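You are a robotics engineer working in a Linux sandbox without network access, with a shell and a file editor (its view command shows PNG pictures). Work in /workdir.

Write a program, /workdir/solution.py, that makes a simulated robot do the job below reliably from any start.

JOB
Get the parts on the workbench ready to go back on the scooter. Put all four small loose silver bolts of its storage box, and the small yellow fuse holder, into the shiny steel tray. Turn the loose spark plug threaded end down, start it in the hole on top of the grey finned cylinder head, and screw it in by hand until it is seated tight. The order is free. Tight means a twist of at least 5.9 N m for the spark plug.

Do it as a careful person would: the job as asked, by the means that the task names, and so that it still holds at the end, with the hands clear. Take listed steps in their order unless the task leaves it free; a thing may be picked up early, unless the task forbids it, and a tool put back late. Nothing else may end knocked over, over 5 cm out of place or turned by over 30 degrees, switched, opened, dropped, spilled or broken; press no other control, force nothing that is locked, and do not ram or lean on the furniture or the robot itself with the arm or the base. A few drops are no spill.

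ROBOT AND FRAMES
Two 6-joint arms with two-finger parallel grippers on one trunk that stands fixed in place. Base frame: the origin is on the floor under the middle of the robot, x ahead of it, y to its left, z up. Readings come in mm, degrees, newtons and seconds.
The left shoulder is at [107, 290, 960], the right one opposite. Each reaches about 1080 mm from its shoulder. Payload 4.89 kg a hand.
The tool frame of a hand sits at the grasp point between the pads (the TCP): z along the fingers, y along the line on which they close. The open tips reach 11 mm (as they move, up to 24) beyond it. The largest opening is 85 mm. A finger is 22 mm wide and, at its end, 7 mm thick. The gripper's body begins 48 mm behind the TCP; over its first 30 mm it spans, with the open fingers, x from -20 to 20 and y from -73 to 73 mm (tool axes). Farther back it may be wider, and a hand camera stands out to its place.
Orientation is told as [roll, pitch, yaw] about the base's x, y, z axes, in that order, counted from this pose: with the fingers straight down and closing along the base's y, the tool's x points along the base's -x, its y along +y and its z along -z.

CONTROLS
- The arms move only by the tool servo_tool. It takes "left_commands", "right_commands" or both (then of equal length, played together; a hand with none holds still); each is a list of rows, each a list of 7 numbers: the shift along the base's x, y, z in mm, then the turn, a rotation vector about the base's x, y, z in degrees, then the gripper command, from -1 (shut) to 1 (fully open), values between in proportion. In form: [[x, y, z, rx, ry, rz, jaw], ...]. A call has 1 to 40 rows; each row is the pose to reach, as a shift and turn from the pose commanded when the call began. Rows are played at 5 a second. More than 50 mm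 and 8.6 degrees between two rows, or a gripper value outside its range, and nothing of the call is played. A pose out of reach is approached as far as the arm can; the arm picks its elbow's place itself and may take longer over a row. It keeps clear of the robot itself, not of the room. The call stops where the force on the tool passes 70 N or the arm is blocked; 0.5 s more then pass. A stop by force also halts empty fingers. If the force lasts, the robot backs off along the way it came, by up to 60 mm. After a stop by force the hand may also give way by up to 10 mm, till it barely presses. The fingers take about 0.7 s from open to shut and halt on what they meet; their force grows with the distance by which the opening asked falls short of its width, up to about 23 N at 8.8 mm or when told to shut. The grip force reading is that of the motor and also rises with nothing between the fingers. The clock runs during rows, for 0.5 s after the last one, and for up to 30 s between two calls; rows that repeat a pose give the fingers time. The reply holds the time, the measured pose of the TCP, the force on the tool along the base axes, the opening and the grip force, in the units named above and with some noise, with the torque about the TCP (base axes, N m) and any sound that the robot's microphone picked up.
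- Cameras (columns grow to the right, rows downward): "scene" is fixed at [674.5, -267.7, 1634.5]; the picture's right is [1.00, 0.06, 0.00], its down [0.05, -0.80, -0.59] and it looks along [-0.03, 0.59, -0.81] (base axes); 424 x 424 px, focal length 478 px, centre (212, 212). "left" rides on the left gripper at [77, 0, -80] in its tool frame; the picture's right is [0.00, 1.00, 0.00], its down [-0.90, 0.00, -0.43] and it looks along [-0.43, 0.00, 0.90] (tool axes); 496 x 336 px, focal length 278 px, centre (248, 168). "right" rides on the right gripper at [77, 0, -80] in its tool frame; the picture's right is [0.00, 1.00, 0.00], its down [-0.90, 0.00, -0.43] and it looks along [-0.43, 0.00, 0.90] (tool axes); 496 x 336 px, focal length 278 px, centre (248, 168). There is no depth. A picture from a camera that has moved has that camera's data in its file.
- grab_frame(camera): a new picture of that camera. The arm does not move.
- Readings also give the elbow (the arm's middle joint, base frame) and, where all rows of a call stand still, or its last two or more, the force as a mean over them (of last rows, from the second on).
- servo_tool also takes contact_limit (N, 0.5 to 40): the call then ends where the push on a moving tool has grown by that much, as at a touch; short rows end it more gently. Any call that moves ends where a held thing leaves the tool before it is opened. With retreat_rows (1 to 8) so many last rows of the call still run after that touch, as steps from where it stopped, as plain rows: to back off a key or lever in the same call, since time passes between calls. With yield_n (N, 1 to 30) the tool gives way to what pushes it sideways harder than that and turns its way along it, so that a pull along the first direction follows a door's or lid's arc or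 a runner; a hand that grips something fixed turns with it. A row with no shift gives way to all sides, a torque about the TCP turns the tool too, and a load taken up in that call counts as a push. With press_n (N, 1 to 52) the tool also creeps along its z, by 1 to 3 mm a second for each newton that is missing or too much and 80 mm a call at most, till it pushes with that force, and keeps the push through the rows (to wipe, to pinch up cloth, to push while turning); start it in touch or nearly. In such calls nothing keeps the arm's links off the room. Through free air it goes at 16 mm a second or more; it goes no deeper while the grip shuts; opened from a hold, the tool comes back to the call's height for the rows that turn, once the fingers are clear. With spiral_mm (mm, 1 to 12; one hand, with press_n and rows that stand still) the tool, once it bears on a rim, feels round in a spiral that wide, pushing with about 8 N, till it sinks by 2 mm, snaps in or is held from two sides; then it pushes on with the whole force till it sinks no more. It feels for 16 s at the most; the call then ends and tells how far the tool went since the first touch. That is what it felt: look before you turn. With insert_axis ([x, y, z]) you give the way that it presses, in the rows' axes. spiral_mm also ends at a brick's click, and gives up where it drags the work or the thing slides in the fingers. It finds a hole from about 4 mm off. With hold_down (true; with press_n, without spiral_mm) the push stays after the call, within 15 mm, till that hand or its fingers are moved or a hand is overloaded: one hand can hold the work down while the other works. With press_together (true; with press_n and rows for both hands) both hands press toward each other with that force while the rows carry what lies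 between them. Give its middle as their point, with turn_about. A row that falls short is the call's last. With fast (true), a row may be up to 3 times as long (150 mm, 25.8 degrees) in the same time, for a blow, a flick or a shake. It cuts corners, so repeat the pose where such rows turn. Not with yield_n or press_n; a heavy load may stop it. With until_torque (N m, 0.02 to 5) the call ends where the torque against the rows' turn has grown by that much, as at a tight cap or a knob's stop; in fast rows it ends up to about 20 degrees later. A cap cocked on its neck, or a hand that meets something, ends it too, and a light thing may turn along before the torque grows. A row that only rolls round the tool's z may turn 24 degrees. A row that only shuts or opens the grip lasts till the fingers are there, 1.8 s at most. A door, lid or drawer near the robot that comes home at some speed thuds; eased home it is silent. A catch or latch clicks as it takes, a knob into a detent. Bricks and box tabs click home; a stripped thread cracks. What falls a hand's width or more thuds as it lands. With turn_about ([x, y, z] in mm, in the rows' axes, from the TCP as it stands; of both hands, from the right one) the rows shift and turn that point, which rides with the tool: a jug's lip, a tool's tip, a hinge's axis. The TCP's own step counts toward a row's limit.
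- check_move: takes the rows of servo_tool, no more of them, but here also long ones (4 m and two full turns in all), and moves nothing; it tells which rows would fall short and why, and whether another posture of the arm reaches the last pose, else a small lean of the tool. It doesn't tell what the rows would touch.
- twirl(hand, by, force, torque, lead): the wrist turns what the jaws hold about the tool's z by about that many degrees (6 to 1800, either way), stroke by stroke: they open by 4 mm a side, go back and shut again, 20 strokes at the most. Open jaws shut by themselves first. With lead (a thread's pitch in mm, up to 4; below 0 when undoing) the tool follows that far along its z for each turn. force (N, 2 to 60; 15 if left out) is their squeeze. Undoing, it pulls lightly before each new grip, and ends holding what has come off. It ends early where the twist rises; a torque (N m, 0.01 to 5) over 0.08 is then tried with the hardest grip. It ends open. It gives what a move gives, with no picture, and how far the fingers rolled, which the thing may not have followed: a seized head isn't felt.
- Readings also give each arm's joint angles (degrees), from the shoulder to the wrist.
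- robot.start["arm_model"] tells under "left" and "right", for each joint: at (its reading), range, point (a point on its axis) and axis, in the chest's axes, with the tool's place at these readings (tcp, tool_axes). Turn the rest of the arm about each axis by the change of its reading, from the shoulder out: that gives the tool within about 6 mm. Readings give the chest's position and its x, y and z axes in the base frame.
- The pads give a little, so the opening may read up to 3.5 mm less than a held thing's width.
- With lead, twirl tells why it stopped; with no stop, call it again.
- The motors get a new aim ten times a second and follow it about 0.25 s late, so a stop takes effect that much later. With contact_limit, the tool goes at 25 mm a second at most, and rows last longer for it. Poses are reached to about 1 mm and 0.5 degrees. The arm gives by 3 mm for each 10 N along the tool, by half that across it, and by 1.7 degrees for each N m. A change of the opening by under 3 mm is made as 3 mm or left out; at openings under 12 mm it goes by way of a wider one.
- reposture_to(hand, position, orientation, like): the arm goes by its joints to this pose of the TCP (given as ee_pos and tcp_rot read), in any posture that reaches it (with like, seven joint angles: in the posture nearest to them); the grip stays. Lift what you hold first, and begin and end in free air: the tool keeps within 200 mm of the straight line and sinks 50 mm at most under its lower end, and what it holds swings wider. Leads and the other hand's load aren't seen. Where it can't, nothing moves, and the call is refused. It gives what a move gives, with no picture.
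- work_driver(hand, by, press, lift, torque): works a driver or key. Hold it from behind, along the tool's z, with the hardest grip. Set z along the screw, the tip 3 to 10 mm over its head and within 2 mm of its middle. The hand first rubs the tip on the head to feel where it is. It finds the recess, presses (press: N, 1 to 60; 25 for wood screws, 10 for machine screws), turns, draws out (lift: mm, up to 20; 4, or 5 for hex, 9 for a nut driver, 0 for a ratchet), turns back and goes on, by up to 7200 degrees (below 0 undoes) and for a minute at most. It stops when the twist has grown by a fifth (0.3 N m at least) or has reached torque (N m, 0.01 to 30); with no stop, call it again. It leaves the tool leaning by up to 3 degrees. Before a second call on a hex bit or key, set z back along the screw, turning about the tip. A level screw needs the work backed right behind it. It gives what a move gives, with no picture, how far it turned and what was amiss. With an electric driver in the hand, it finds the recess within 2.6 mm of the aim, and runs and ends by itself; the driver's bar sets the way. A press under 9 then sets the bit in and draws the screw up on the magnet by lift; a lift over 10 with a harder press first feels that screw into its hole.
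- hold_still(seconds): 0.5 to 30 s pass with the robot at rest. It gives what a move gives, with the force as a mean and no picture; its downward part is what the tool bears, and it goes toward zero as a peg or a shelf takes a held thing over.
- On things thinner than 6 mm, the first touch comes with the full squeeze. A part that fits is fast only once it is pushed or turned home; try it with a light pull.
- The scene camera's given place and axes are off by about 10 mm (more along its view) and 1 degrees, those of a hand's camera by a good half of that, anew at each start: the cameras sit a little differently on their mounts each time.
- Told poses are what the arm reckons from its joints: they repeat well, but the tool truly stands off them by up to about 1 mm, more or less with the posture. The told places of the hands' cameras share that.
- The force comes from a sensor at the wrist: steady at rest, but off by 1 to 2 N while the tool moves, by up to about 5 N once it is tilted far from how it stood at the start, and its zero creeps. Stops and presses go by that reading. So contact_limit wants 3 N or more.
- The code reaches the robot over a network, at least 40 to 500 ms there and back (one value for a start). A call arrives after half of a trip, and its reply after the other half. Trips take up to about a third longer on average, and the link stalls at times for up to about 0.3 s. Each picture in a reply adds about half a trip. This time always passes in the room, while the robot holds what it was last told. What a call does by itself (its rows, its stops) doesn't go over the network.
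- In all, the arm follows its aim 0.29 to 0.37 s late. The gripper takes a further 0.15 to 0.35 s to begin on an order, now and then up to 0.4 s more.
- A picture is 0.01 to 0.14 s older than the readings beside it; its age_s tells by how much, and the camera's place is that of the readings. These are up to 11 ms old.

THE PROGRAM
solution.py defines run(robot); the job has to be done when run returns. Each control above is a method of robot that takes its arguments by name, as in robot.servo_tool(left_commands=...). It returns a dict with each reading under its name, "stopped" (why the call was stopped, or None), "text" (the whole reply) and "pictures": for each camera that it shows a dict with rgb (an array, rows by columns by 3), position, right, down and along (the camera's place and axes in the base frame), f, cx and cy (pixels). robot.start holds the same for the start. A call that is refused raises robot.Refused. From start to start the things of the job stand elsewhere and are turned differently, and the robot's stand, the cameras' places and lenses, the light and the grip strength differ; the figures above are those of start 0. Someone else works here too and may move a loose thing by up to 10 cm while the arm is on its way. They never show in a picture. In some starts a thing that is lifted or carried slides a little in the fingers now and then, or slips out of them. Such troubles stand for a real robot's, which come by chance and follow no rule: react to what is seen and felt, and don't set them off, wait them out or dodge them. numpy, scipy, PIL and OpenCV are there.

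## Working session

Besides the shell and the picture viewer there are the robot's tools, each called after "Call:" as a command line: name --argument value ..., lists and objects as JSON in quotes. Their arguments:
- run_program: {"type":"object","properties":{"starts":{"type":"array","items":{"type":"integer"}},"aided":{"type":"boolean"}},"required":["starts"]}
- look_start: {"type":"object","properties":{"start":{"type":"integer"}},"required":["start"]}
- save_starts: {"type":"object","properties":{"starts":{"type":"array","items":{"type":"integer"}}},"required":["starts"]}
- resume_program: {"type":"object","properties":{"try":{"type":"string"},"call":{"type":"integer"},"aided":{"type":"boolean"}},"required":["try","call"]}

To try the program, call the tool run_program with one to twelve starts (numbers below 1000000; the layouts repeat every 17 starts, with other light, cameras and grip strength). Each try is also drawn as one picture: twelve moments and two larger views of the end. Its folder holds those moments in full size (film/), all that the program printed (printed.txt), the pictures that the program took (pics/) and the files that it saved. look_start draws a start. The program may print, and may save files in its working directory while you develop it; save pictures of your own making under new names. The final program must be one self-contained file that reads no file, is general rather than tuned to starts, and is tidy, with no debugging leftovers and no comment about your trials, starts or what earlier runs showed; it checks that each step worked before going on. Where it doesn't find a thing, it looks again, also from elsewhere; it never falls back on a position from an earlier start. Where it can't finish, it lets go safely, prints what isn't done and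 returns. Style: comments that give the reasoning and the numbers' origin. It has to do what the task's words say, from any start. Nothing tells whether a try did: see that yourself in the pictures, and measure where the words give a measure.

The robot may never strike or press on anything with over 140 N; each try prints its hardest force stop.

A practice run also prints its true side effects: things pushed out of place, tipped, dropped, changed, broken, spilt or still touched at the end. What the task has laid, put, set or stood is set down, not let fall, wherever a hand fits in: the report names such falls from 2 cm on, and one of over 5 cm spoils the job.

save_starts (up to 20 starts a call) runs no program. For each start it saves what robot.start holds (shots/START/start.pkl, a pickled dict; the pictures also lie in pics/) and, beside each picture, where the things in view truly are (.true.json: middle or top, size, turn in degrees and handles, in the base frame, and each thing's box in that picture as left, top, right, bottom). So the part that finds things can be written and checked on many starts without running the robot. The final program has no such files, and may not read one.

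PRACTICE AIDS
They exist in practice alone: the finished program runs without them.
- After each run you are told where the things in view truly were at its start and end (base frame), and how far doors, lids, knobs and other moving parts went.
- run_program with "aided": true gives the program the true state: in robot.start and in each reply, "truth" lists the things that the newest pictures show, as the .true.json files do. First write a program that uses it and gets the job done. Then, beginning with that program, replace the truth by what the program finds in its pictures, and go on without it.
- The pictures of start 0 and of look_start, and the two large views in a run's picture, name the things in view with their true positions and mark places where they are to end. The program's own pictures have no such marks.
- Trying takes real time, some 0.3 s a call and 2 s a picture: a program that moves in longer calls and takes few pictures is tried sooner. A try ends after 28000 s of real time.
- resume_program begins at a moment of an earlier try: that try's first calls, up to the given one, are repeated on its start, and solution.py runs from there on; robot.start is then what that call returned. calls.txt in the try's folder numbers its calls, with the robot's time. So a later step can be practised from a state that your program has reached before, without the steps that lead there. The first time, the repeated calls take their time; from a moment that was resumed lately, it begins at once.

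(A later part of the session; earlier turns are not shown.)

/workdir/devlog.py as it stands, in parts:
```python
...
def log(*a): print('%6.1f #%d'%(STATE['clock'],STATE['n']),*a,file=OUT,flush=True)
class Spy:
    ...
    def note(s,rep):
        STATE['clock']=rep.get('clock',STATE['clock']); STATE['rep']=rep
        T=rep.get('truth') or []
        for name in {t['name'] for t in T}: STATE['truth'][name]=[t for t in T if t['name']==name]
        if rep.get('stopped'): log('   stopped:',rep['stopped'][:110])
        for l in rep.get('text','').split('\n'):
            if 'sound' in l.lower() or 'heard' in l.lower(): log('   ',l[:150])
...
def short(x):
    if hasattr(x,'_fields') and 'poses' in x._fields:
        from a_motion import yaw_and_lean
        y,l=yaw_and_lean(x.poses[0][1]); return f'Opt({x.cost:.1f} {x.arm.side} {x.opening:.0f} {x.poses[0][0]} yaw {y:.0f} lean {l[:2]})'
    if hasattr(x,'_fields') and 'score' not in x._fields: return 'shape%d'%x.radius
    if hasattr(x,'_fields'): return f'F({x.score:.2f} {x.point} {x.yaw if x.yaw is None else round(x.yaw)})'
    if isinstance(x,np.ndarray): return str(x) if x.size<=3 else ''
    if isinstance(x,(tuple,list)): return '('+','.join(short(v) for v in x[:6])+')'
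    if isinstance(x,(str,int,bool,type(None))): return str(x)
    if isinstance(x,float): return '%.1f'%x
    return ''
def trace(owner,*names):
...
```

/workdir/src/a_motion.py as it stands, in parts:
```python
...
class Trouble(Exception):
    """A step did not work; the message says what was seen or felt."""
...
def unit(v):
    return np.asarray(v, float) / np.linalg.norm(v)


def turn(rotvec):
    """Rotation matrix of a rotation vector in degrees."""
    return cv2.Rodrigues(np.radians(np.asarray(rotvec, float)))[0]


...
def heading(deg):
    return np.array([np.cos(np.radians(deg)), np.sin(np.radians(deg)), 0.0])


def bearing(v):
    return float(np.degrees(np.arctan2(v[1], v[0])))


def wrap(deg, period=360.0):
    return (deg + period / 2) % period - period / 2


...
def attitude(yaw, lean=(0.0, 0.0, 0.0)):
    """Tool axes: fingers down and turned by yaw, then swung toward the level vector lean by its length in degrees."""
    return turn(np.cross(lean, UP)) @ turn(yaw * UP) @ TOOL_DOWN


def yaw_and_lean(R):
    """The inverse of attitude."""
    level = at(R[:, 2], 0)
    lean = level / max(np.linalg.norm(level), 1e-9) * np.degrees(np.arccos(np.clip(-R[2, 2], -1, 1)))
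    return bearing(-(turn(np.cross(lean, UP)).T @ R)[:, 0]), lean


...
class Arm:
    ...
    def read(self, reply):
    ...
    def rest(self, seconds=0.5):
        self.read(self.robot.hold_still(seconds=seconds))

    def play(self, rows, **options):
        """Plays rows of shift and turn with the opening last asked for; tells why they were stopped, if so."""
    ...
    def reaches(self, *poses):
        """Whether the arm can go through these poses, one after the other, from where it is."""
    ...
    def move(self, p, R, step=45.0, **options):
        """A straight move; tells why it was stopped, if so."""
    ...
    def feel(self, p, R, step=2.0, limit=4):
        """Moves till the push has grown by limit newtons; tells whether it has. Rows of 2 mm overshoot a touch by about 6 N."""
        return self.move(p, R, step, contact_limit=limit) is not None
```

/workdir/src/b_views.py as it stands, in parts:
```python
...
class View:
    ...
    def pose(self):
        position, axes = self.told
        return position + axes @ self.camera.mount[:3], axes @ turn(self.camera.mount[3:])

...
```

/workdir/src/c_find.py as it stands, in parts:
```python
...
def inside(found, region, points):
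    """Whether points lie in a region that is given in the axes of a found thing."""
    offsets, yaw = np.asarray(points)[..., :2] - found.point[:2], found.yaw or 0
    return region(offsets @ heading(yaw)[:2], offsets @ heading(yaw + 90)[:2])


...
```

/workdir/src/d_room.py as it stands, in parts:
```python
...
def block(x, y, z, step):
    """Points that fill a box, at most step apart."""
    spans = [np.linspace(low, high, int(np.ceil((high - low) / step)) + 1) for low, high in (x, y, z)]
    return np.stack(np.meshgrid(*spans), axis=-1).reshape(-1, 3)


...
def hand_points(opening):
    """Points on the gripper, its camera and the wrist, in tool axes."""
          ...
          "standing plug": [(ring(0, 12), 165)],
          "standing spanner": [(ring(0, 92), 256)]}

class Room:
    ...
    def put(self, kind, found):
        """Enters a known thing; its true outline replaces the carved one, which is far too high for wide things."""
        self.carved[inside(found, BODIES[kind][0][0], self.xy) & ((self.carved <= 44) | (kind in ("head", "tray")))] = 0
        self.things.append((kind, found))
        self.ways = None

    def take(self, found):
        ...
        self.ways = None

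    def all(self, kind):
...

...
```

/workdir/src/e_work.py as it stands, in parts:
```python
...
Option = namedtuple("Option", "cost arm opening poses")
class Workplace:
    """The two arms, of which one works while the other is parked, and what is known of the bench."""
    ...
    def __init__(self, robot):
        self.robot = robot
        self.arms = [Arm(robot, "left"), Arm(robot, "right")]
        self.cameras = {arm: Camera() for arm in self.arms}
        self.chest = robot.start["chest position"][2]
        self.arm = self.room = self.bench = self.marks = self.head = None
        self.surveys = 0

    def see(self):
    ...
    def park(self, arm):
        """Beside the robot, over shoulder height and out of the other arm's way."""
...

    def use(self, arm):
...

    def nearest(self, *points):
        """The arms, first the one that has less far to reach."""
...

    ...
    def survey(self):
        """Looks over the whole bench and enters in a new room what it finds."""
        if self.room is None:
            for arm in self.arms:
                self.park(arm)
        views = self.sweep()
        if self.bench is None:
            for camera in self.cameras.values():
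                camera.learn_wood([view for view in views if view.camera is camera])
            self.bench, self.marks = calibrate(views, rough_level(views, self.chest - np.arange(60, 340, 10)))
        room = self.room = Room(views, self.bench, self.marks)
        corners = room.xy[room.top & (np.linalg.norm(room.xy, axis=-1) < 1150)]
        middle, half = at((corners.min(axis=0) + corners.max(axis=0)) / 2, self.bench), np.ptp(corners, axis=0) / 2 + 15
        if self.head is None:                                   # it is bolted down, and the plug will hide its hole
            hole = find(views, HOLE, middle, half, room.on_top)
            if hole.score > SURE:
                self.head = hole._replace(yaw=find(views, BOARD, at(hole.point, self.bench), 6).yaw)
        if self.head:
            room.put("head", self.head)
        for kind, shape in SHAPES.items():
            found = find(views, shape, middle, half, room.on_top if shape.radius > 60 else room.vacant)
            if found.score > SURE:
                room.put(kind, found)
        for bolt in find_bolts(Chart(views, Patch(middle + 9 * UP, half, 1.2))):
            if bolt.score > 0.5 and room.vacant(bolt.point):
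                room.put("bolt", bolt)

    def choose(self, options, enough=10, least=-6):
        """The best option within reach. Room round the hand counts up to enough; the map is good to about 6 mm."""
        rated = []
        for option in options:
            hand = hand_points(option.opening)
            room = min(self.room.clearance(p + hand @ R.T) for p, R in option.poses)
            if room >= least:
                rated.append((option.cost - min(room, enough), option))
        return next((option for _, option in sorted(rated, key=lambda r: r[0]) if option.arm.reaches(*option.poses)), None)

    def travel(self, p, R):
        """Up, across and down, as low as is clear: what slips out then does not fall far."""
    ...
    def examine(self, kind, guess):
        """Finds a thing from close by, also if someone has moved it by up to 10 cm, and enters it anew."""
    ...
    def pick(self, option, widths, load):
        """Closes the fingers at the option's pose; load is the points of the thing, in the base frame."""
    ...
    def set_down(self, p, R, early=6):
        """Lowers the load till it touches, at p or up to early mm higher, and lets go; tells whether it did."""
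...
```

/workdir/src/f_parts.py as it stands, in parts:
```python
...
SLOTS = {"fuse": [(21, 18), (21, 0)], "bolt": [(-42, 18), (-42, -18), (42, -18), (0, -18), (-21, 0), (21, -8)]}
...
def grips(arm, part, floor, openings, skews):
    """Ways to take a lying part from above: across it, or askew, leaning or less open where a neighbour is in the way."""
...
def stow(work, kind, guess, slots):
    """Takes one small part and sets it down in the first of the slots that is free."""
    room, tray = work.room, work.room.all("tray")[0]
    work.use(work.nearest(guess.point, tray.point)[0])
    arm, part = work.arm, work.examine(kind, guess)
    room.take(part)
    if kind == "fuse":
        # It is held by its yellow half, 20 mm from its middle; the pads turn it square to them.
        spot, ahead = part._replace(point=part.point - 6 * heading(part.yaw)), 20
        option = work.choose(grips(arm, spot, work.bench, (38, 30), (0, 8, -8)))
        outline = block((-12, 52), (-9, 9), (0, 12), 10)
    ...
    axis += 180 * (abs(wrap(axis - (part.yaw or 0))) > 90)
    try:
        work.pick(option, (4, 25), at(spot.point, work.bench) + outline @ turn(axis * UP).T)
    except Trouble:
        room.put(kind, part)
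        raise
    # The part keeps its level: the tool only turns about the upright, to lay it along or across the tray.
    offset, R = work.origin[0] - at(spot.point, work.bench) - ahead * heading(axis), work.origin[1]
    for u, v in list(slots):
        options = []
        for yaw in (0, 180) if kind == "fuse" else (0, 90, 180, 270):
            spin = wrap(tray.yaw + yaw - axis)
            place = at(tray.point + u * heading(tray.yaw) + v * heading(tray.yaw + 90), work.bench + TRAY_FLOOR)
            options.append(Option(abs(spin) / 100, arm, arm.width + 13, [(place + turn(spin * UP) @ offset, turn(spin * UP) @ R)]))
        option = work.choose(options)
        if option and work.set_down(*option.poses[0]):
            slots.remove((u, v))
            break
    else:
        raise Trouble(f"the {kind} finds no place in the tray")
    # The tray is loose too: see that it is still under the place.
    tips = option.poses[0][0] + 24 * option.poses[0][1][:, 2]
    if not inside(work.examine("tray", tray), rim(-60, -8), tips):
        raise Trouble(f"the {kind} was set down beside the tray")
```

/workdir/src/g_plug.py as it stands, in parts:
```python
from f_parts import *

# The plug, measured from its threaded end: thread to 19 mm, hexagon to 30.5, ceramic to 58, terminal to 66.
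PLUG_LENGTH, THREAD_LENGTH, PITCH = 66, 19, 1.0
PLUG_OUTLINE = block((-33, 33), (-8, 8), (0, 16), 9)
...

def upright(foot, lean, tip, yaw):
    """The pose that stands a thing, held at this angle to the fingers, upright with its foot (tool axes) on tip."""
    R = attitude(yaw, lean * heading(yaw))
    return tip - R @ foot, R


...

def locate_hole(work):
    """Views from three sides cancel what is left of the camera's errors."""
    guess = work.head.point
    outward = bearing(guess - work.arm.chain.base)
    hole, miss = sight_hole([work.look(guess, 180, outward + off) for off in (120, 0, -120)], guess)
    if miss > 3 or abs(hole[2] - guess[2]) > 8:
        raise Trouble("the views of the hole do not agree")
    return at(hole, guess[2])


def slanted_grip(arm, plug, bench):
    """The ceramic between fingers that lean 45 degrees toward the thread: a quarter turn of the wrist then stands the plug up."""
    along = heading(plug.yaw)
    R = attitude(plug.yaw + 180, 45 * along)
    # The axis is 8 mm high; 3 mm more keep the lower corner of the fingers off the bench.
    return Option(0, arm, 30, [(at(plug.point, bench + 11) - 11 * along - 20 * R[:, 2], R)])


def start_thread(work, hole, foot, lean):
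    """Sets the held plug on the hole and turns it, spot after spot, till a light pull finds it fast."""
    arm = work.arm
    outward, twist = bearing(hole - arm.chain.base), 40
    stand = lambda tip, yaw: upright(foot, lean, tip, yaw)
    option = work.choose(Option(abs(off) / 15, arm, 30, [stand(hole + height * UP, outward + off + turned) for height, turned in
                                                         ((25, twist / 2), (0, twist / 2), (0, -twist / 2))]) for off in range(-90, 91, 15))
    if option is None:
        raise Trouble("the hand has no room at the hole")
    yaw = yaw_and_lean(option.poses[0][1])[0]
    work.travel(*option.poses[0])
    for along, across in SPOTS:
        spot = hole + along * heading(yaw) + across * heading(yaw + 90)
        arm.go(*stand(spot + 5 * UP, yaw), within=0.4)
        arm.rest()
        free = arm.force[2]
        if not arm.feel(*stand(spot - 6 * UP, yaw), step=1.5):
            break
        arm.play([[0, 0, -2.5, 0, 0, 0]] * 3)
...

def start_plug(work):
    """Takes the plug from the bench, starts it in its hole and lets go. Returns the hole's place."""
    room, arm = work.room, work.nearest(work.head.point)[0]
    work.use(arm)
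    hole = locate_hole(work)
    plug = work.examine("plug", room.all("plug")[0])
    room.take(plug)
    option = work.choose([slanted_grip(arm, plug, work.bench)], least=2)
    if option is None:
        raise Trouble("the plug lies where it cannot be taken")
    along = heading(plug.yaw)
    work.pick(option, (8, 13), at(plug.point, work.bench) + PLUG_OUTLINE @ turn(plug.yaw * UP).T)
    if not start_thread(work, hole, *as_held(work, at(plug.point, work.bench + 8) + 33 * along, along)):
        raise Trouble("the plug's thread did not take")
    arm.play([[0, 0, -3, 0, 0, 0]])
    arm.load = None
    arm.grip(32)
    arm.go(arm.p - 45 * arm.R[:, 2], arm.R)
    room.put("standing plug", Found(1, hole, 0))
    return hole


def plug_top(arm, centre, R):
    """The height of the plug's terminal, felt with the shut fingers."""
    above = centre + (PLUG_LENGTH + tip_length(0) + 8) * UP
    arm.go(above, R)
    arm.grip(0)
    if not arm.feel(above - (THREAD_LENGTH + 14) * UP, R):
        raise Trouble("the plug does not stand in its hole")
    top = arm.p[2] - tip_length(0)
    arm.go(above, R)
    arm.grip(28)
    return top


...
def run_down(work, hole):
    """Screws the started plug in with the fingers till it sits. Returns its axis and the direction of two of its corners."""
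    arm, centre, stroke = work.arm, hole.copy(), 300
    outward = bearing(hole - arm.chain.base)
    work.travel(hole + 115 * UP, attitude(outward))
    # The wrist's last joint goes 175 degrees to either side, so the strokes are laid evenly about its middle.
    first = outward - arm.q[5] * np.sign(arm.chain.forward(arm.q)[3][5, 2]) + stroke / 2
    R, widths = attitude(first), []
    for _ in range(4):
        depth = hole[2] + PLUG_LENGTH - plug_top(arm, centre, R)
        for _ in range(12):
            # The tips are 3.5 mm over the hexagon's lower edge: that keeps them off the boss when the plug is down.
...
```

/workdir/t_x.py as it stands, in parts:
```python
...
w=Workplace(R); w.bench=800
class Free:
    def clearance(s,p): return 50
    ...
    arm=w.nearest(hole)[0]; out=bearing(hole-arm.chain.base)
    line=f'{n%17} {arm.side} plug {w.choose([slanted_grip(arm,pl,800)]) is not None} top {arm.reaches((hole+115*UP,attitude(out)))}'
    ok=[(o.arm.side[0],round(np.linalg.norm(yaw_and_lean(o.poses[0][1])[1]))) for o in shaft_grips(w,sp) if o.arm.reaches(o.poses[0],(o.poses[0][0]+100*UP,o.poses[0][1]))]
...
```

```bash
cd /workdir; python3 - <<'E'
s=open('src/e_work.py').read()
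s=s.replace('''        self.arm = self.room = self.bench = self.marks = self.head = None
        self.surveys = 0
''','''        self.arm = self.room = self.bench = self.marks = None
        self.origin = None              # the pose at which the load was taken up
        self.fixed = {}                 # the head and what stands on it, by kind
        self.surveys = 0
''')
s=s.replace('''        if self.head is None:                                   # it is bolted down, and the plug will hide its hole
''','''        if "head" not in self.fixed:                            # it is bolted down, and the plug will hide its hole
''')
s=s.replace('''                self.head = hole._replace(''','''                self.fixed["head"] = hole._replace(''')
s=s.replace('''        if self.head:
            room.put("head", self.head)
''','''        for kind, found in self.fixed.items():
            room.put(kind, found)
''')
s=s.replace('''    def choose(self, options''','''    def known(self, kind):
        """The surest thing of this kind in the room."""
        if not self.room.all(kind):
            raise Trouble(f"no {kind} is to be seen")
        return max(self.room.all(kind), key=lambda found: found.score)

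    def fix(self, kind, point):
        """Notes a thing that stands on the head, or with None that it is gone."""
        self.room.take(self.fixed.pop(kind, None))
        if point is not None:
            self.fixed[kind] = Found(1, point, 0)
            self.room.put(kind, self.fixed[kind])

    def choose(self, options''')
s+='''
    def let_go(self):
        """After a trouble: what the hand still holds goes back to where it lay, or else down onto what is there."""
        arm = self.arm
        if arm is None or arm.load is None:
            return
        p, R = self.origin
        try:
            if self.set_down(p, R, early=22):
                return
        except Trouble as trouble:
            print(f"While laying down: {trouble}")
        if arm.load is not None:
            arm.load = None
            arm.feel(at(arm.p, p[2] - 10), arm.R, step=4)
            arm.grip(arm.width + 13)
            arm.move(arm.p + 45 * UP, arm.R)
'''
open('src/e_work.py','w').write(s)

s=open('src/g_plug.py').read()
i=s.index('def upright('); j=s.index('def locate_hole')
s=s[:i]+'''# How a rod sits in the fingers: its axes (the first runs toward its foot) and its foot, both in tool axes.
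Hold = namedtuple("Hold", "axes foot")


def as_held(work, axes, foot):
    """The hold on a rod that lay so when it was gripped. The pads have centred it."""
    p, R = work.origin
    return Hold(R.T @ axes, (foot - p) @ R * [1, 0, 1])


def upright(hold, point, yaw):
    """The pose that stands the rod with its foot on the point, the fingers leaning toward yaw."""
    R = turn((yaw + 180) * UP) @ turn([0, 90, 0]) @ hold.axes.T
    return point - R @ hold.foot, R


def yaw_of(hold, R):
    """The yaw of an upright pose."""
    return bearing((R @ hold.axes)[:, 1]) + 90


'''+s[j:]
s=s.replace('''    guess = work.head.point
    outward''','''    guess = work.known("head").point
    work.use(work.nearest(guess)[0])
    outward''')
s=s.replace("def start_thread(work, hole, foot, lean):","def start_thread(work, hole, hold):")
s=s.replace("    stand = lambda tip, yaw: upright(foot, lean, tip, yaw)\n","    stand, foot = partial(upright, hold), hold.foot\n")
s=s.replace("yaw = yaw_and_lean(option.poses[0][1])[0]\n    work.travel","yaw = yaw_of(hold, option.poses[0][1])\n    work.travel")
s=s.replace("from f_parts import *\n","from f_parts import *\nfrom functools import partial\n")
s=s.replace('''def slanted_grip(arm, plug, bench):
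    """The ceramic between fingers that lean 45 degrees toward the thread: a quarter turn of the wrist then stands the plug up."""
    along = heading(plug.yaw)
    R = attitude(plug.yaw + 180, 45 * along)
    # The axis is 8 mm high; 3 mm more keep the lower corner of the fingers off the bench.
    return Option(0, arm, 30, [(at(plug.point, bench + 11) - 11 * along - 20 * R[:, 2], R)])
''','''def slanted_grips(work, plug, hole):
    """The ceramic between fingers that lean 45 degrees toward the thread: a quarter turn of the wrist then stands the plug up."""
    along = heading(plug.yaw)
    R = attitude(plug.yaw + 180, 45 * along)
    # The axis is 8 mm high; 3 mm more keep the lower corner of the fingers off the bench.
    p = at(plug.point, work.bench + 11) - 11 * along - 20 * R[:, 2]
    for arm in work.arms:
        outward = bearing(hole - arm.chain.base)
        poses = [(p, R), (p + 120 * UP, R), (hole + 80 * UP, attitude(outward, 45 * heading(outward)))]
        yield Option(np.linalg.norm(hole - arm.chain.base) / 100, arm, 30, poses)


def lay_plug_out(work, plug, hole):
    """Takes the plug from above and lays it on a free stretch of the bench, where the slanted grip works."""
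    room, arm = work.room, work.nearest(plug.point, hole)[0]
    hexagon = plug._replace(point=plug.point + 8 * heading(plug.yaw))
    grip = work.choose(grips(arm, hexagon, work.bench, (36, 28), (0,)))
    if grip is None:
        raise Trouble("the fingers have no room at the plug")
    (p, R), options = grip.poses[0], []
    inner = ndimage.binary_erosion(room.top, iterations=20)[::10, ::10]
    for place, off in product(room.patch.points()[::10, ::10][inner], (-40, 40)):
        yaw = bearing(place - arm.chain.base) + off
        spin = turn((yaw - plug.yaw) * UP)
        slanted = next(o for o in slanted_grips(work, Found(1, place, yaw), hole) if o.arm is arm)
        poses = [(place + spin @ (p - at(plug.point, work.bench)), spin @ R)] + slanted.poses[:2]
        options.append(Option(np.linalg.norm(place - plug.point) / 10, arm, 36, poses))
    # The plug's ends stand out 30 mm beyond the fingers.
    place = work.choose(options, enough=45, least=35)
    if place is None:
        raise Trouble("the bench has no free place for the plug")
    work.pick(grip, (9, 21), at(plug.point, work.bench) + PLUG_OUTLINE @ turn(plug.yaw * UP).T)
    q, S = place.poses[0]
    if not work.set_down(q, S):
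        raise Trouble("the plug does not come to lie")
    spin = S @ R.T
    laid = Found(1, q + spin @ (plug.point - p), plug.yaw + bearing(spin[:, 0]))
    room.put("plug", laid)
    return laid
''')
i=s.index('def start_plug'); j=s.index('def plug_top')
s=s[:i]+'''def start_plug(work):
    """Takes the plug from the bench, starts it in its hole and lets go. Returns the hole's place."""
    plug, hole = work.known("plug"), locate_hole(work)
    for _ in range(3):
        plug = work.examine("plug", plug)
        work.room.take(plug)
        option = work.choose(slanted_grips(work, plug, hole), least=2)
        if option:
            break
        plug = lay_plug_out(work, plug, hole)
    else:
        raise Trouble("the plug lies where it cannot be taken")
    arm, axes = option.arm, turn(plug.yaw * UP)
    work.pick(option, (8, 13), at(plug.point, work.bench) + PLUG_OUTLINE @ axes.T)
    if not start_thread(work, hole, as_held(work, axes, at(plug.point, work.bench + 8) + 33 * axes[:, 0])):
        raise Trouble("the plug's thread does not take")
    arm.load = None
    arm.play([[0, 0, -3, 0, 0, 0]])                             # takes the pull off
    arm.grip(32)
    work.fix("standing plug", hole)
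    arm.go(arm.p - 45 * arm.R[:, 2], arm.R)
    return hole


'''+s[j:]
s=s.replace('''    arm, centre, stroke = work.arm, hole.copy(), 300
''','''    arm, centre, stroke = work.nearest(hole)[0], hole.copy(), 300
    work.use(arm)
''')
open('src/g_plug.py','w').write(s)

s=open('src/f_parts.py').read()
s=s.replace("room, tray = work.room, work.room.all(\"tray\")[0]","room, tray = work.room, work.known(\"tray\")")
s=s.replace("    for u, v in list(slots):\n","    # If a part that has slipped blocks all free slots, this one may lie on top of it.\n    for early, (u, v) in product((6, 18), slots):\n").replace("work.set_down(*option.poses[0]):","work.set_down(*option.poses[0], early):")
s+='''

def tidy_up(work):
    """Puts the fuse holder and the four bolts into the tray. Returns what is not done."""
    missing, slipped_in, slots = {"fuse": 1, "bolt": 4}, {"fuse": 0, "bolt": 0}, {kind: list(SLOTS[kind]) for kind in SLOTS}
    troubles = vain = 0
    while any(missing.values()) and troubles < 12 and vain < 3:
        kind = next((kind for kind in missing if missing[kind] and work.room.all(kind)), None)
        if kind is None or not work.room.all("tray"):
            # What slipped out over the tray, and is not on the bench when that is looked over again, lies in the tray.
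            if vain and all(missing[kind] <= slipped_in[kind] for kind in missing):
                return []
            work.survey()
            vain += 1
            continue
        try:
            stow(work, kind, work.known(kind), slots[kind])
            missing[kind], vain = missing[kind] - 1, 0
        except Trouble as trouble:
            print(f"With the {kind}: {trouble}")
            troubles += 1
            if isinstance(trouble, Lost):
                slipped_in[kind] += inside(work.known("tray"), rim(-60, 15), work.arm.p)
                work.survey()
                vain = 1
            elif work.arm.load is not None:
                work.let_go()
    return [f"{n} {kind} not in the tray" for kind, n in missing.items() if n]
'''
open('src/f_parts.py','w').write(s)
E
cat > src/h_spanner.py <<'E'
from g_plug import *

# The spanner, from its middle: the socket's mouth at 77.5 mm, the T bar at -72.5. It lies with the socket raised by 4 degrees.
SPANNER_OUTLINE = np.vstack([block((5, 77.5), (-11, 11), (-11, 11), 12), block((-78, 5), (-6, 6), (-6, 6), 12),
                             block((-78, -67), (-90, 90), (-5, 5), 12)])
MOUTH, BAR = 77.5, -72.5
TIGHT, AIM = 5.9, 7.2                   # N m: what is asked, and that with a margin for the sensor and the socket's drag


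def lying(work, spanner):
    """The axes and the middle of the spanner as it lies on the bench."""
    return turn(spanner.yaw * UP) @ turn([0, -4, 0]), at(spanner.point, work.bench + 11)


def shaft_grips(work, spanner, arms):
    """The shaft between fingers that lean toward the socket; rolling the hand about the shaft makes it reach farther."""
    along = heading(spanner.yaw)
    for arm, lean, rolled in product(arms, (35, 28, 20), (0, 8, -8, 16, -16)):
        R, opening = turn(rolled * along) @ attitude(spanner.yaw + 180, lean * along), 26 if rolled else 35
        # The finger tips go as deep as they can, their lowest corner 1.5 mm over the bench.
        p = at(spanner.point - 12 * along, work.bench + 10) - 24 * R[:, 2]
        p += (work.bench + 1.5 - (p + hand_points(opening) @ R.T)[:, 2].min()) * UP
        yield Option((35 - lean) / 3 + abs(rolled) / 2, arm, opening, [(p, R), (p + 100 * UP, R)])


def take_spanner(work):
    room, spanner = work.room, work.known("spanner")
    room.take(spanner)
    option = work.choose(shaft_grips(work, spanner, work.arms))
    room.put("spanner", spanner)
    if option:
        work.use(option.arm)
        spanner = work.examine("spanner", spanner)
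        room.take(spanner)
        option = work.choose(shaft_grips(work, spanner, [work.arm]))
    if option is None:
        raise Trouble("the spanner lies where it cannot be taken")
    axes, middle = lying(work, spanner)
    work.pick(option, (9, 15), middle + SPANNER_OUTLINE @ axes.T)
    return as_held(work, axes, middle + MOUTH * axes[:, 0])


def lay_spanner(work, hold, home):
    """Lays the spanner down as it lay at first, but up to 15 mm farther from its neighbours."""
    arm, (axes, middle) = work.arm, lying(work, home)
    R = axes @ hold.axes.T
    p = middle + MOUTH * axes[:, 0] - R @ hold.foot
    points = p + np.vstack([hand_points(35), arm.load]) @ R.T
    shifts = [np.zeros(3)] + [15 * heading(angle) for angle in range(0, 360, 30)]
    shift = max((shift for shift in shifts if arm.reaches((p + shift, R))), key=lambda shift: min(work.room.clearance(points + shift), 18),
                default=None)
    if shift is None or not work.set_down(p + shift, R, early=10):
        raise Trouble("the spanner does not come to lie in its place")
    work.room.put("spanner", home._replace(point=home.point + shift))


def fit_socket(work, hold, centre, corners):
    """Lowers the socket over the plug's hexagon, whose corners then lie along the T bar, and lets go. Returns the hand's yaw."""
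    arm, options = work.arm, []
    for yaw in corners + np.arange(30, 360, 60):
        # The hand has to get there again when the spanner has turned by some 20 degrees.
        poses = [upright(hold, centre + height * UP, yaw - turned) for turned, height in ((0, 62), (0, 0), (25, 0), (25, 62))]
        options.append(Option(abs(wrap(yaw - 10 - bearing(centre - arm.chain.base))) / 15, arm, 40, poses))
    option = work.choose(options)
    if option is None:
        raise Trouble("the hand has no room to set the spanner on the plug")
    (above, R), (home, _) = option.poses[:2]
    work.travel(above, R)
    arm.go(above, R, within=0.5)
    arm.feel(home - 6 * UP, R, step=3, limit=6)
    for angle in 5, -10, 15, -20, None:
        if (arm.p + arm.R @ hold.foot)[2] < centre[2] + 5:
            break
        if angle is None or arm.p[2] > home[2] + 18:
            arm.go(above, R)
            raise Trouble("the socket does not go over the plug")
        # It stands on the hexagon's corners: turn it to and fro under a light push.
        arm.play([[0, 0, 0, 0, 0, angle * k / 5] for k in range(1, 6)], turn_about=(arm.R @ hold.foot).tolist(),
                 press_n=5, insert_axis=[0, 0, -1])
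    yaw, arm.load = yaw_of(hold, arm.R), None
    arm.grip(40)
    work.fix("standing spanner", centre)
    arm.go(arm.p - 70 * arm.R[:, 2], arm.R)
    return yaw


def lever(work, centre, yaw):
    """Turns the T bar with the flanks of the open fingers, as a pure couple. Returns the twist reached and the spanner's new yaw."""
    middle, options = centre + (MOUTH - BAR - 2) * UP, []
    for arm, lean, back in product(work.arms, (0, 6, 12), (0, 180)):
        # The fingers start 35 degrees off the bar and meet it at 20; the plug is tight some 15 degrees later.
        R = attitude(yaw + back + 35, lean * unit(at(centre - arm.chain.base, 0)))
        poses = [(middle + 45 * UP, R), (middle + 45 * UP, turn(-70 * UP) @ R)]
        options.append(Option(lean + np.linalg.norm(centre - arm.chain.base) / 100, arm, 85, poses))
    option = work.choose(options)
    if option is None:
        raise Trouble("no arm reaches the spanner's T bar")
    work.use(option.arm)
    arm, (above, R) = option.arm, option.poses[0]
    arm.opening = 85
    work.travel(above, R)
    arm.go(above, R, within=0.6)
    if arm.feel(middle, R, step=5):
        arm.go(above, R)
        raise Trouble("the fingers do not get past the T bar")
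    arm.rest()
    free, twist, asked = arm.moment[2], 0.0, 0
    while twist < AIM and asked < 70:
        # Arm and seat together take up about 0.3 N m for each degree that is asked.
        step = 3 if twist < AIM - 1.2 else 1.5
        if arm.play([[0, 0, 0, 0, 0, -step / 2]] + [[0, 0, 0, 0, 0, -step]] * 3):
            break
        twist, asked = arm.moment[2] - free, asked + step
    yaw += min(wrap(bearing(arm.R[:, 1]) - bearing(R[:, 1])) + 15, 0)
    arm.play([[0, 0, 0, 0, 0, 3 * k] for k in range(1, 10)])
    arm.go(above, arm.R)
    return twist, yaw


def pull_spanner(work, arm, hold, centre, yaw):
    """Takes the spanner off the plug with the same hold as before, so that it will lie on the same side."""
    work.use(arm)
    p, R = upright(hold, centre, yaw)
    arm.opening = 40
    work.travel(p - 130 * R[:, 2], R)
    arm.go(p - 40 * R[:, 2], R, within=1)
    arm.feel(p, R, step=8, limit=5)
    if not 9 < arm.grip(0) < 15:
        arm.grip(40)
        arm.go(p - 130 * R[:, 2], R)
        raise Trouble("the fingers miss the standing spanner")
    arm.load = hold.foot + (SPANNER_OUTLINE - [MOUTH, 0, 0]) @ hold.axes.T
    work.fix("standing spanner", None)
    if arm.feel(p + 62 * UP, R, step=3, limit=20):
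        raise Trouble("the spanner sticks on the plug")


def tighten(work, centre, corners):
    """The fingers slip over the hexagon at about 0.5 N m, so the last few degrees are turned with the hand spanner."""
    home, hold = work.known("spanner"), take_spanner(work)
    arm, yaw = work.arm, fit_socket(work, hold, centre, corners)
    twist, yaw = lever(work, centre, yaw)
    pull_spanner(work, arm, hold, centre, yaw)
    lay_spanner(work, hold, home)
    return twist
E
cat > solution.py <<'E'
import sys; sys.path.insert(0,'/workdir')
from devlog import *
import e_work, f_parts, g_plug, h_spanner
from h_spanner import *
trace(Workplace,'survey','examine','pick','set_down'); trace(e_work,'calibrate')
trace(g_plug,'sight_hole','plug_top','find_flats','start_thread','as_held','lay_plug_out'); trace(h_spanner,'fit_socket','lever','pull_spanner','lay_spanner','as_held')
def run(robot):
    work=Workplace(Spy(robot))
    try:
        work.survey(); [log('  ',k,short(f)) for k,f in work.room.things]; log('marks',len(work.marks),[c.mount for c in work.cameras.values()])
        hole=start_plug(work); log('hole',hole)
        centre,corners=run_down(work,hole); log(centre,corners)
        log(tighten(work,centre,corners))
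        work.park(work.arm)
    except Exception: log(traceback.format_exc())
E
python3 - <<'E'
s=open('/workdir/devlog.py').read()
s=s.replace("    if hasattr(x,'_fields') and 'score' not in","    if hasattr(x,'_fields') and 'foot' in x._fields: return f'Hold({x.axes[:,0]*100} {x.foot})'\n    if hasattr(x,'_fields') and 'score' not in")
s=s.replace("rep['stopped'][:110]","rep['stopped'][:70]")
open('/workdir/devlog.py','w').write(s)
s=open('/workdir/t_x.py').read()
i=s.index("    line=f'{n%17}")
s=s[:i]+'''    o=w.choose(slanted_grips(w,pl,hole)); line=f'{n%17} {arm.side} plug {o and o.arm.side}'
    o=w.choose(shaft_grips(w,sp,w.arms)); line+=f' sp {o and (o.arm.side,round(o.cost,1))}'
    if o:
        axes,middle=lying(w,sp); w.origin=o.poses[0]; h=as_held(w,axes,middle+MOUTH*axes[:,0]); line+=f' {h.foot}'
        line+=' at '+str(sorted(int(wrap(y-bearing(hole-o.arm.chain.base))) for y in range(0,360,15) if o.arm.reaches(*[upright(h,hole+z*UP,y-t) for t,z in ((0,62),(0,0),(25,0),(25,62))])))
    print(line)
'''
open('/workdir/t_x.py','w').write(s)
E
python3 t_x.py
```

```text
0 left plug left sp ('left', 0.0) [78.68 -0.   67.35] at [-56, -41, -26, -11, 3, 18, 33, 48, 63, 78]
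6 left plug right sp ('left', 0.0) [78.68 -0.   67.35] at [-97, -82, -67, -52, -37, -22, -7, 7, 22, 37, 52, 67, 82, 97, 112, 127]
13 right plug right sp ('left', 13.0) [85.93  0.   49.03] at [-40, -25, -10, 4, 19, 34]
1 left plug left sp ('left', 0.0) [78.68 -0.   67.35] at [-63, -48, -33, -18, -3, 11, 26, 41, 56, 71, 86, 101]
2 right plug right sp ('left', 0.0) [78.68 -0.   67.35] at [-56, -41, -26, -11, 3, 18, 33, 48, 63, 78, 93]
3 right plug right sp ('left', 4.0) [76.67  0.   70.22] at [-55, -40, -25, -10, 4, 19, 34, 49, 64]
4 right plug right sp ('left', 0.0) [78.68 -0.   67.35] at [-56, -41, -26, -11, 3, 18, 33, 48, 63, 78, 93]
5 left plug left sp ('left', 0.0) [78.68 -0.   67.35] at [-79, -64, -49, -34, -19, -4, 10, 25, 40, 55, 70, 85, 100, 115]
7 left plug left sp ('left', 0.0) [78.68 -0.   67.35] at [-72, -57, -42, -27, -12, 2, 17, 32, 47, 62, 77, 92, 107]
8 right plug right sp ('left', 0.0) [78.68 -0.   67.35] at [-52, -37, -22, -7, 7, 22, 37, 52, 67, 82]
9 left plug right sp ('left', 0.0) [78.68 -0.   67.35] at [-97, -82, -67, -52, -37, -22, -7, 7, 22, 37, 52, 67, 82, 97, 112, 127]
10 right plug right sp ('left', 4.0) [76.67  0.   70.22] at [-55, -40, -25, -10, 4, 19, 34, 49, 64]
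11 right plug right sp ('left', 0.0) [78.68 -0.   67.35] at [-62, -47, -32, -17, -2, 12, 27, 42, 57, 72, 87]
12 left plug left sp ('left', 0.0) [78.68 -0.   67.35] at [-60, -45, -30, -15, 0, 14, 29, 44, 59, 74, 89]
14 left plug right sp ('left', 0.0) [78.68 -0.   67.35] at [-70, -55, -40, -25, -10, 4, 19, 34, 49, 64, 79, 94, 109]
15 left plug right sp ('left', 0.0) [78.68 -0.   67.35] at [-87, -72, -57, -42, -27, -12, 2, 17, 32, 47, 62, 77, 92, 107, 122]
16 right plug right sp ('left', 0.0) [78.68 -0.   67.35] at [-52, -37, -22, -7, 7, 22, 37, 52, 67, 82]
```

Call:
run_program --starts '[0,13]' --aided true

```text
start 0: the program ran to its end; ended at 122 s after 66 calls; force stops 0; side effects: none; picture: runs/026_start0/film.png
truly, at the start (base frame, mm): box bolt middle [818.0, 31.0, 807.0], turned -48.0 degrees; parts tray middle [827.0, 163.0, 812.0], turned -45.0 degrees; box bolt middle [740.0, 66.0, 807.0], turned -51.0 degrees; box bolt middle [650.0, 39.0, 811.0], turned 18.0 degrees; box bolt middle [598.0, 143.0, 811.0], turned 109.0 degrees; fuse holder middle [812.0, 321.0, 806.0], turned -2.0 degrees; cylinder head middle [905.0, 368.0, 849.0], turned -45.0 degrees; drive case cover middle [658.0, 473.0, 813.0], turned -45.0 degrees; plug spanner middle [766.0, 635.0, 811.0], turned 45.0 degrees; lid middle [849.0, 792.0, 1015.0], turned -35.0 degrees; spark plug middle [697.0, 245.0, 808.0], turned -45.0 degrees
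truly, at the end (base frame, mm): box bolt middle [818.0, 31.0, 807.0], turned -48.0 degrees; parts tray middle [827.0, 163.0, 812.0], turned -45.0 degrees; box bolt middle [740.0, 66.0, 807.0], turned -51.0 degrees; box bolt middle [650.0, 39.0, 811.0], turned 18.0 degrees; box bolt middle [598.0, 143.0, 811.0], turned 109.0 degrees; fuse holder middle [812.0, 321.0, 806.0], turned -2.0 degrees; cylinder head middle [905.0, 368.0, 849.0], turned -45.0 degrees

start 13: the program ran to its end; ended at 489 s after 249 calls; force stops 0; side effects: plug spanner is still touched; picture: runs/026_start13/film.png
truly, at the start (base frame, mm): box bolt middle [550.0, -307.0, 807.0], turned -93.0 degrees; parts tray middle [650.0, -220.0, 812.0], turned -90.0 degrees; box bolt middle [520.0, -227.0, 807.0], turned -96.0 degrees; box bolt middle [652.0, -5.0, 811.0], turned -148.0 degrees; box bolt middle [523.0, 142.0, 811.0], turned 111.0 degrees; fuse holder middle [451.0, -286.0, 806.0], turned -2.0 degrees; cylinder head middle [850.0, -130.0, 849.0], turned -90.0 degrees; spark plug middle [616.0, -70.0, 808.0], turned -90.0 degrees; drive case cover middle [750.0, 119.0, 813.0], turned -90.0 degrees; 8 mm T-wrench middle [765.0, -402.0, 806.0], turned 0.0 degrees; left bench drawer middle [589.0, -145.0, 670.0], slid to 0.0 (shut 0.0, open 340.0)
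truly, at the end (base frame, mm): box bolt middle [550.0, -307.0, 807.0], turned -93.0 degrees; parts tray middle [650.0, -220.0, 812.0], turned -90.0 degrees; box bolt middle [520.0, -227.0, 807.0], turned -96.0 degrees; box bolt middle [652.0, -5.0, 811.0], turned -148.0 degrees; box bolt middle [523.0, 142.0, 811.0], turned 111.0 degrees; fuse holder middle [451.0, -286.0, 806.0], turned -2.0 degrees; cylinder head middle [850.0, -130.0, 849.0], turned -90.0 degrees; plug spanner middle [940.0, 176.0, 813.0], turned 1.0 degrees; funnel middle [1090.0, 50.0, 862.0], turned -90.0 degrees; drive case cover middle [750.0, 119.0, 813.0], turned -90.0 degrees; motor oil bottle middle [1110.0, 210.0, 911.0], turned -80.0 degrees; spark plug middle [850.0, -130.0, 912.0], turned 146.0 degrees; measuring jug middle [1090.0, -150.0, 872.0], turned -90.0 degrees
truly, parts that move: left bench drawer slides from 0 (shut) to 340 (open) mm: 0 at the start, 0 to 0 on the way, 0 at the end
```

```bash
cd /workdir; cat runs/026_start0/log.txt | cut -c1-200; cat runs/026_start13/log.txt | cut -c1-200
```

```text
  88.0 #65 calibrate (,,,,,) 800.0 -> (800.3,) [13s]
  88.0 #65 survey  -> None [46s]
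  88.0 #65    head F(1.13 [904.5 367.  898.3] 45)
  88.0 #65    tray F(1.03 [826.  162.  825.3] 135)
  88.0 #65    spanner F(1.19 [766.  633.  811.3] 134)
  88.0 #65    fuse F(1.00 [795.  321.  810.3] -2)
  88.0 #65    plug F(1.14 [697.5 244.5 809.3] 46)
  88.0 #65    bolt F(1.00 [818.1  29.1 809.3] 135)
  88.0 #65    bolt F(1.00 [650.7  37.5 809.3] None)
  88.0 #65    bolt F(1.00 [740.3  64.7 809.3] 136)
  88.0 #65    bolt F(1.00 [598.2 142.2 809.3] None)
  88.0 #65    bolt F(0.66 [972.3 443.6 809.3] None)
  88.0 #65 marks 1045 [array([ 2.8,  3.3,  7.7,  0.5, -0.2, -0.2]), array([-5.2,  0.1,  4.9, -0.4,  0.6, -0.2])]
 121.7 #66 Traceback (most recent call last):
  File "solution.py", line 11, in run
    hole=start_plug(work); log('hole',hole)
  File "/workdir/src/g_plug.py", line 118, in start_plug
    plug, hole = work.known("plug"), locate_hole(work)
                                     ~~~~~~~~~~~^^^^^^
  File "/workdir/src/g_plug.py", line 37, in locate_hole
    hole, miss = sight_hole([work.look(guess, 180, outward + off) for off in (120, 0, -120)], guess)
                             ~~~~~~~~~^^^^^^^^^^^^^^^^^^^^^^^^^^^
  File "/workdir/src/e_work.py", line 146, in look
    self.travel(*option.poses[-1])
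    ~~~~~~~~~~~^^^^^^^^^^^^^^^^^^^
  File "/workdir/src/e_work.py", line 130, in travel
    raise Trouble(f"the {arm.side} arm has no clear way to {np.round(p)}")
a_motion.Trouble: the left arm has no clear way to [905. 366. 981.]

  82.3 #65 calibrate (,,,,,) 800.1 -> (800.8,) [12s]
  82.3 #65 survey  -> None [43s]
  82.3 #65    head F(0.97 [ 847.5 -130.5  898.8] 0)
  82.3 #65    tray F(0.94 [ 647.5 -220.5  825.8] 90)
  82.3 #65    spanner F(1.20 [939.5 156.5 811.8] 90)
  82.3 #65    fuse F(0.93 [ 433.  -285.5  810.8] 1)
  82.3 #65    plug F(1.05 [616.  -70.5 809.8] 1)
  82.3 #65    bolt F(1.00 [ 547.7 -308.1  809.8] 89)
  82.3 #65    bolt F(1.00 [ 518.5 -227.7  809.8] 92)
  82.3 #65    bolt F(1.00 [651.5  -4.4 809.8] None)
  82.3 #65    bolt F(1.00 [523.  141.8 809.8] None)
  82.3 #65    bolt F(1.00 [1101.2  208.6  809.8] None)
  82.3 #65    bolt F(0.54 [500.1 303.3 809.8] 178)
  82.3 #65 marks 979 [array([ -1. ,  -3.6, -11.6,  -0.1,  -0.2,  -0.5]), array([ 0.9, -0.9,  4.3, -0.7, -0.1,  0.3])]
 131.8 #75 sight_hole (,,) [ 847.5 -130.5  898.8] -> ([ 849.1 -129.6  897.5],0.7) [0s]
 136.7 #78 examine  plug F(1.05 [616.  -70.5 809.8] 1) -> F(1.19 [616.  -70.5 809.8] 1) [1s]
 153.2 #86 pick  Opt(8.4 right 30 [590.9 -70.9 826. ] yaw -179 lean [45.   0.8]) (8,13)  -> None [0s]
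 153.2 #86 as_held   [649.  -69.9 808.8] -> Hold([70.6  0.6 70.8] [29.7 -0.  53.6]) [0s]
 166.0 #93    stopped: stopped in row 8 (right hand): the force on the tool changed by as muc
 174.1 #98 start_thread  [ 849.1 -129.6  898.8] Hold([70.6  0.6 70.8] [29.7 -0.  53.6]) -> True [0s]
 177.6 #101 hole [ 849.1 -129.6  898.8]
 191.0 #107    stopped: stopped in row 9 (right hand): the force on the tool changed by as muc
 193.6 #109 plug_top  [ 849.1 -129.6  898.8]  -> 961.7 [0s]
 331.5 #172    stopped: stopped in row 13 (right hand): the force on the tool changed by as mu
 334.0 #174 plug_top  [ 849.5 -129.9  898.8]  -> 951.7 [0s]
 441.9 #222    stopped: stopped in row 8 (right hand): the torque grew by the amount asked; th
 453.1 #231 find_flats  16.0 -> 144.8 [0s]
 461.9 #235    stopped: stopped in row 17 (right hand): the force on the tool changed by as mu
 464.2 #237 plug_top  [ 849.6 -129.8  898.8]  -> 943.8 [0s]
 464.2 #237 [ 849.6 -129.8  898.8] 144.76649213352
 476.1 #242 examine  spanner F(1.20 [939.5 156.5 811.8] 90) -> F(1.18 [939.5 158.5 811.8] 90) [2s]
 488.5 #249 pick  Opt(13.0 left 26 [933.1 138.3 832.8] yaw -88 lean [15.5 20.1]) (9,15)  -> None [0s]
 488.5 #249 as_held   [940.  235.8 817.3] -> Hold([96.1  1.7 27.6] [86.2  0.  49. ]) [0s]
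 488.5 #249 fit_socket  Hold([96.1  1.7 27.6] [86.2  0.  49. ]) [ 849.6 -129.8  898.8] 144.8 !! Trouble the left arm has no clear way to [ 826. -133. 1057.]
 488.5 #249 Traceback (most recent call last):
  File "solution.py", line 13, in run
    log(tighten(work,centre,corners))
        ~~~~~~~^^^^^^^^^^^^^^^^^^^^^
  File "/workdir/src/h_spanner.py", line 141, in tighten
    arm, yaw = work.arm, fit_socket(work, hold, centre, corners)
                         ~~~~~~~~~~^^^^^^^^^^^^^^^^^^^^^^^^^^^^^
  File "/workdir/devlog.py", line 38, in g
    try: r=f(*a,**k)
           ~^^^^^^^^
  File "/workdir/src/h_spanner.py", line 68, in fit_socket
    work.travel(above, R)
    ~~~~~~~~~~~^^^^^^^^^^
  File "/workdir/src/e_work.py", line 130, in travel
    raise Trouble(f"the {arm.side} arm has no clear way to {np.round(p)}")
a_motion.Trouble: the left arm has no clear way to [ 826. -133. 1057.]
```

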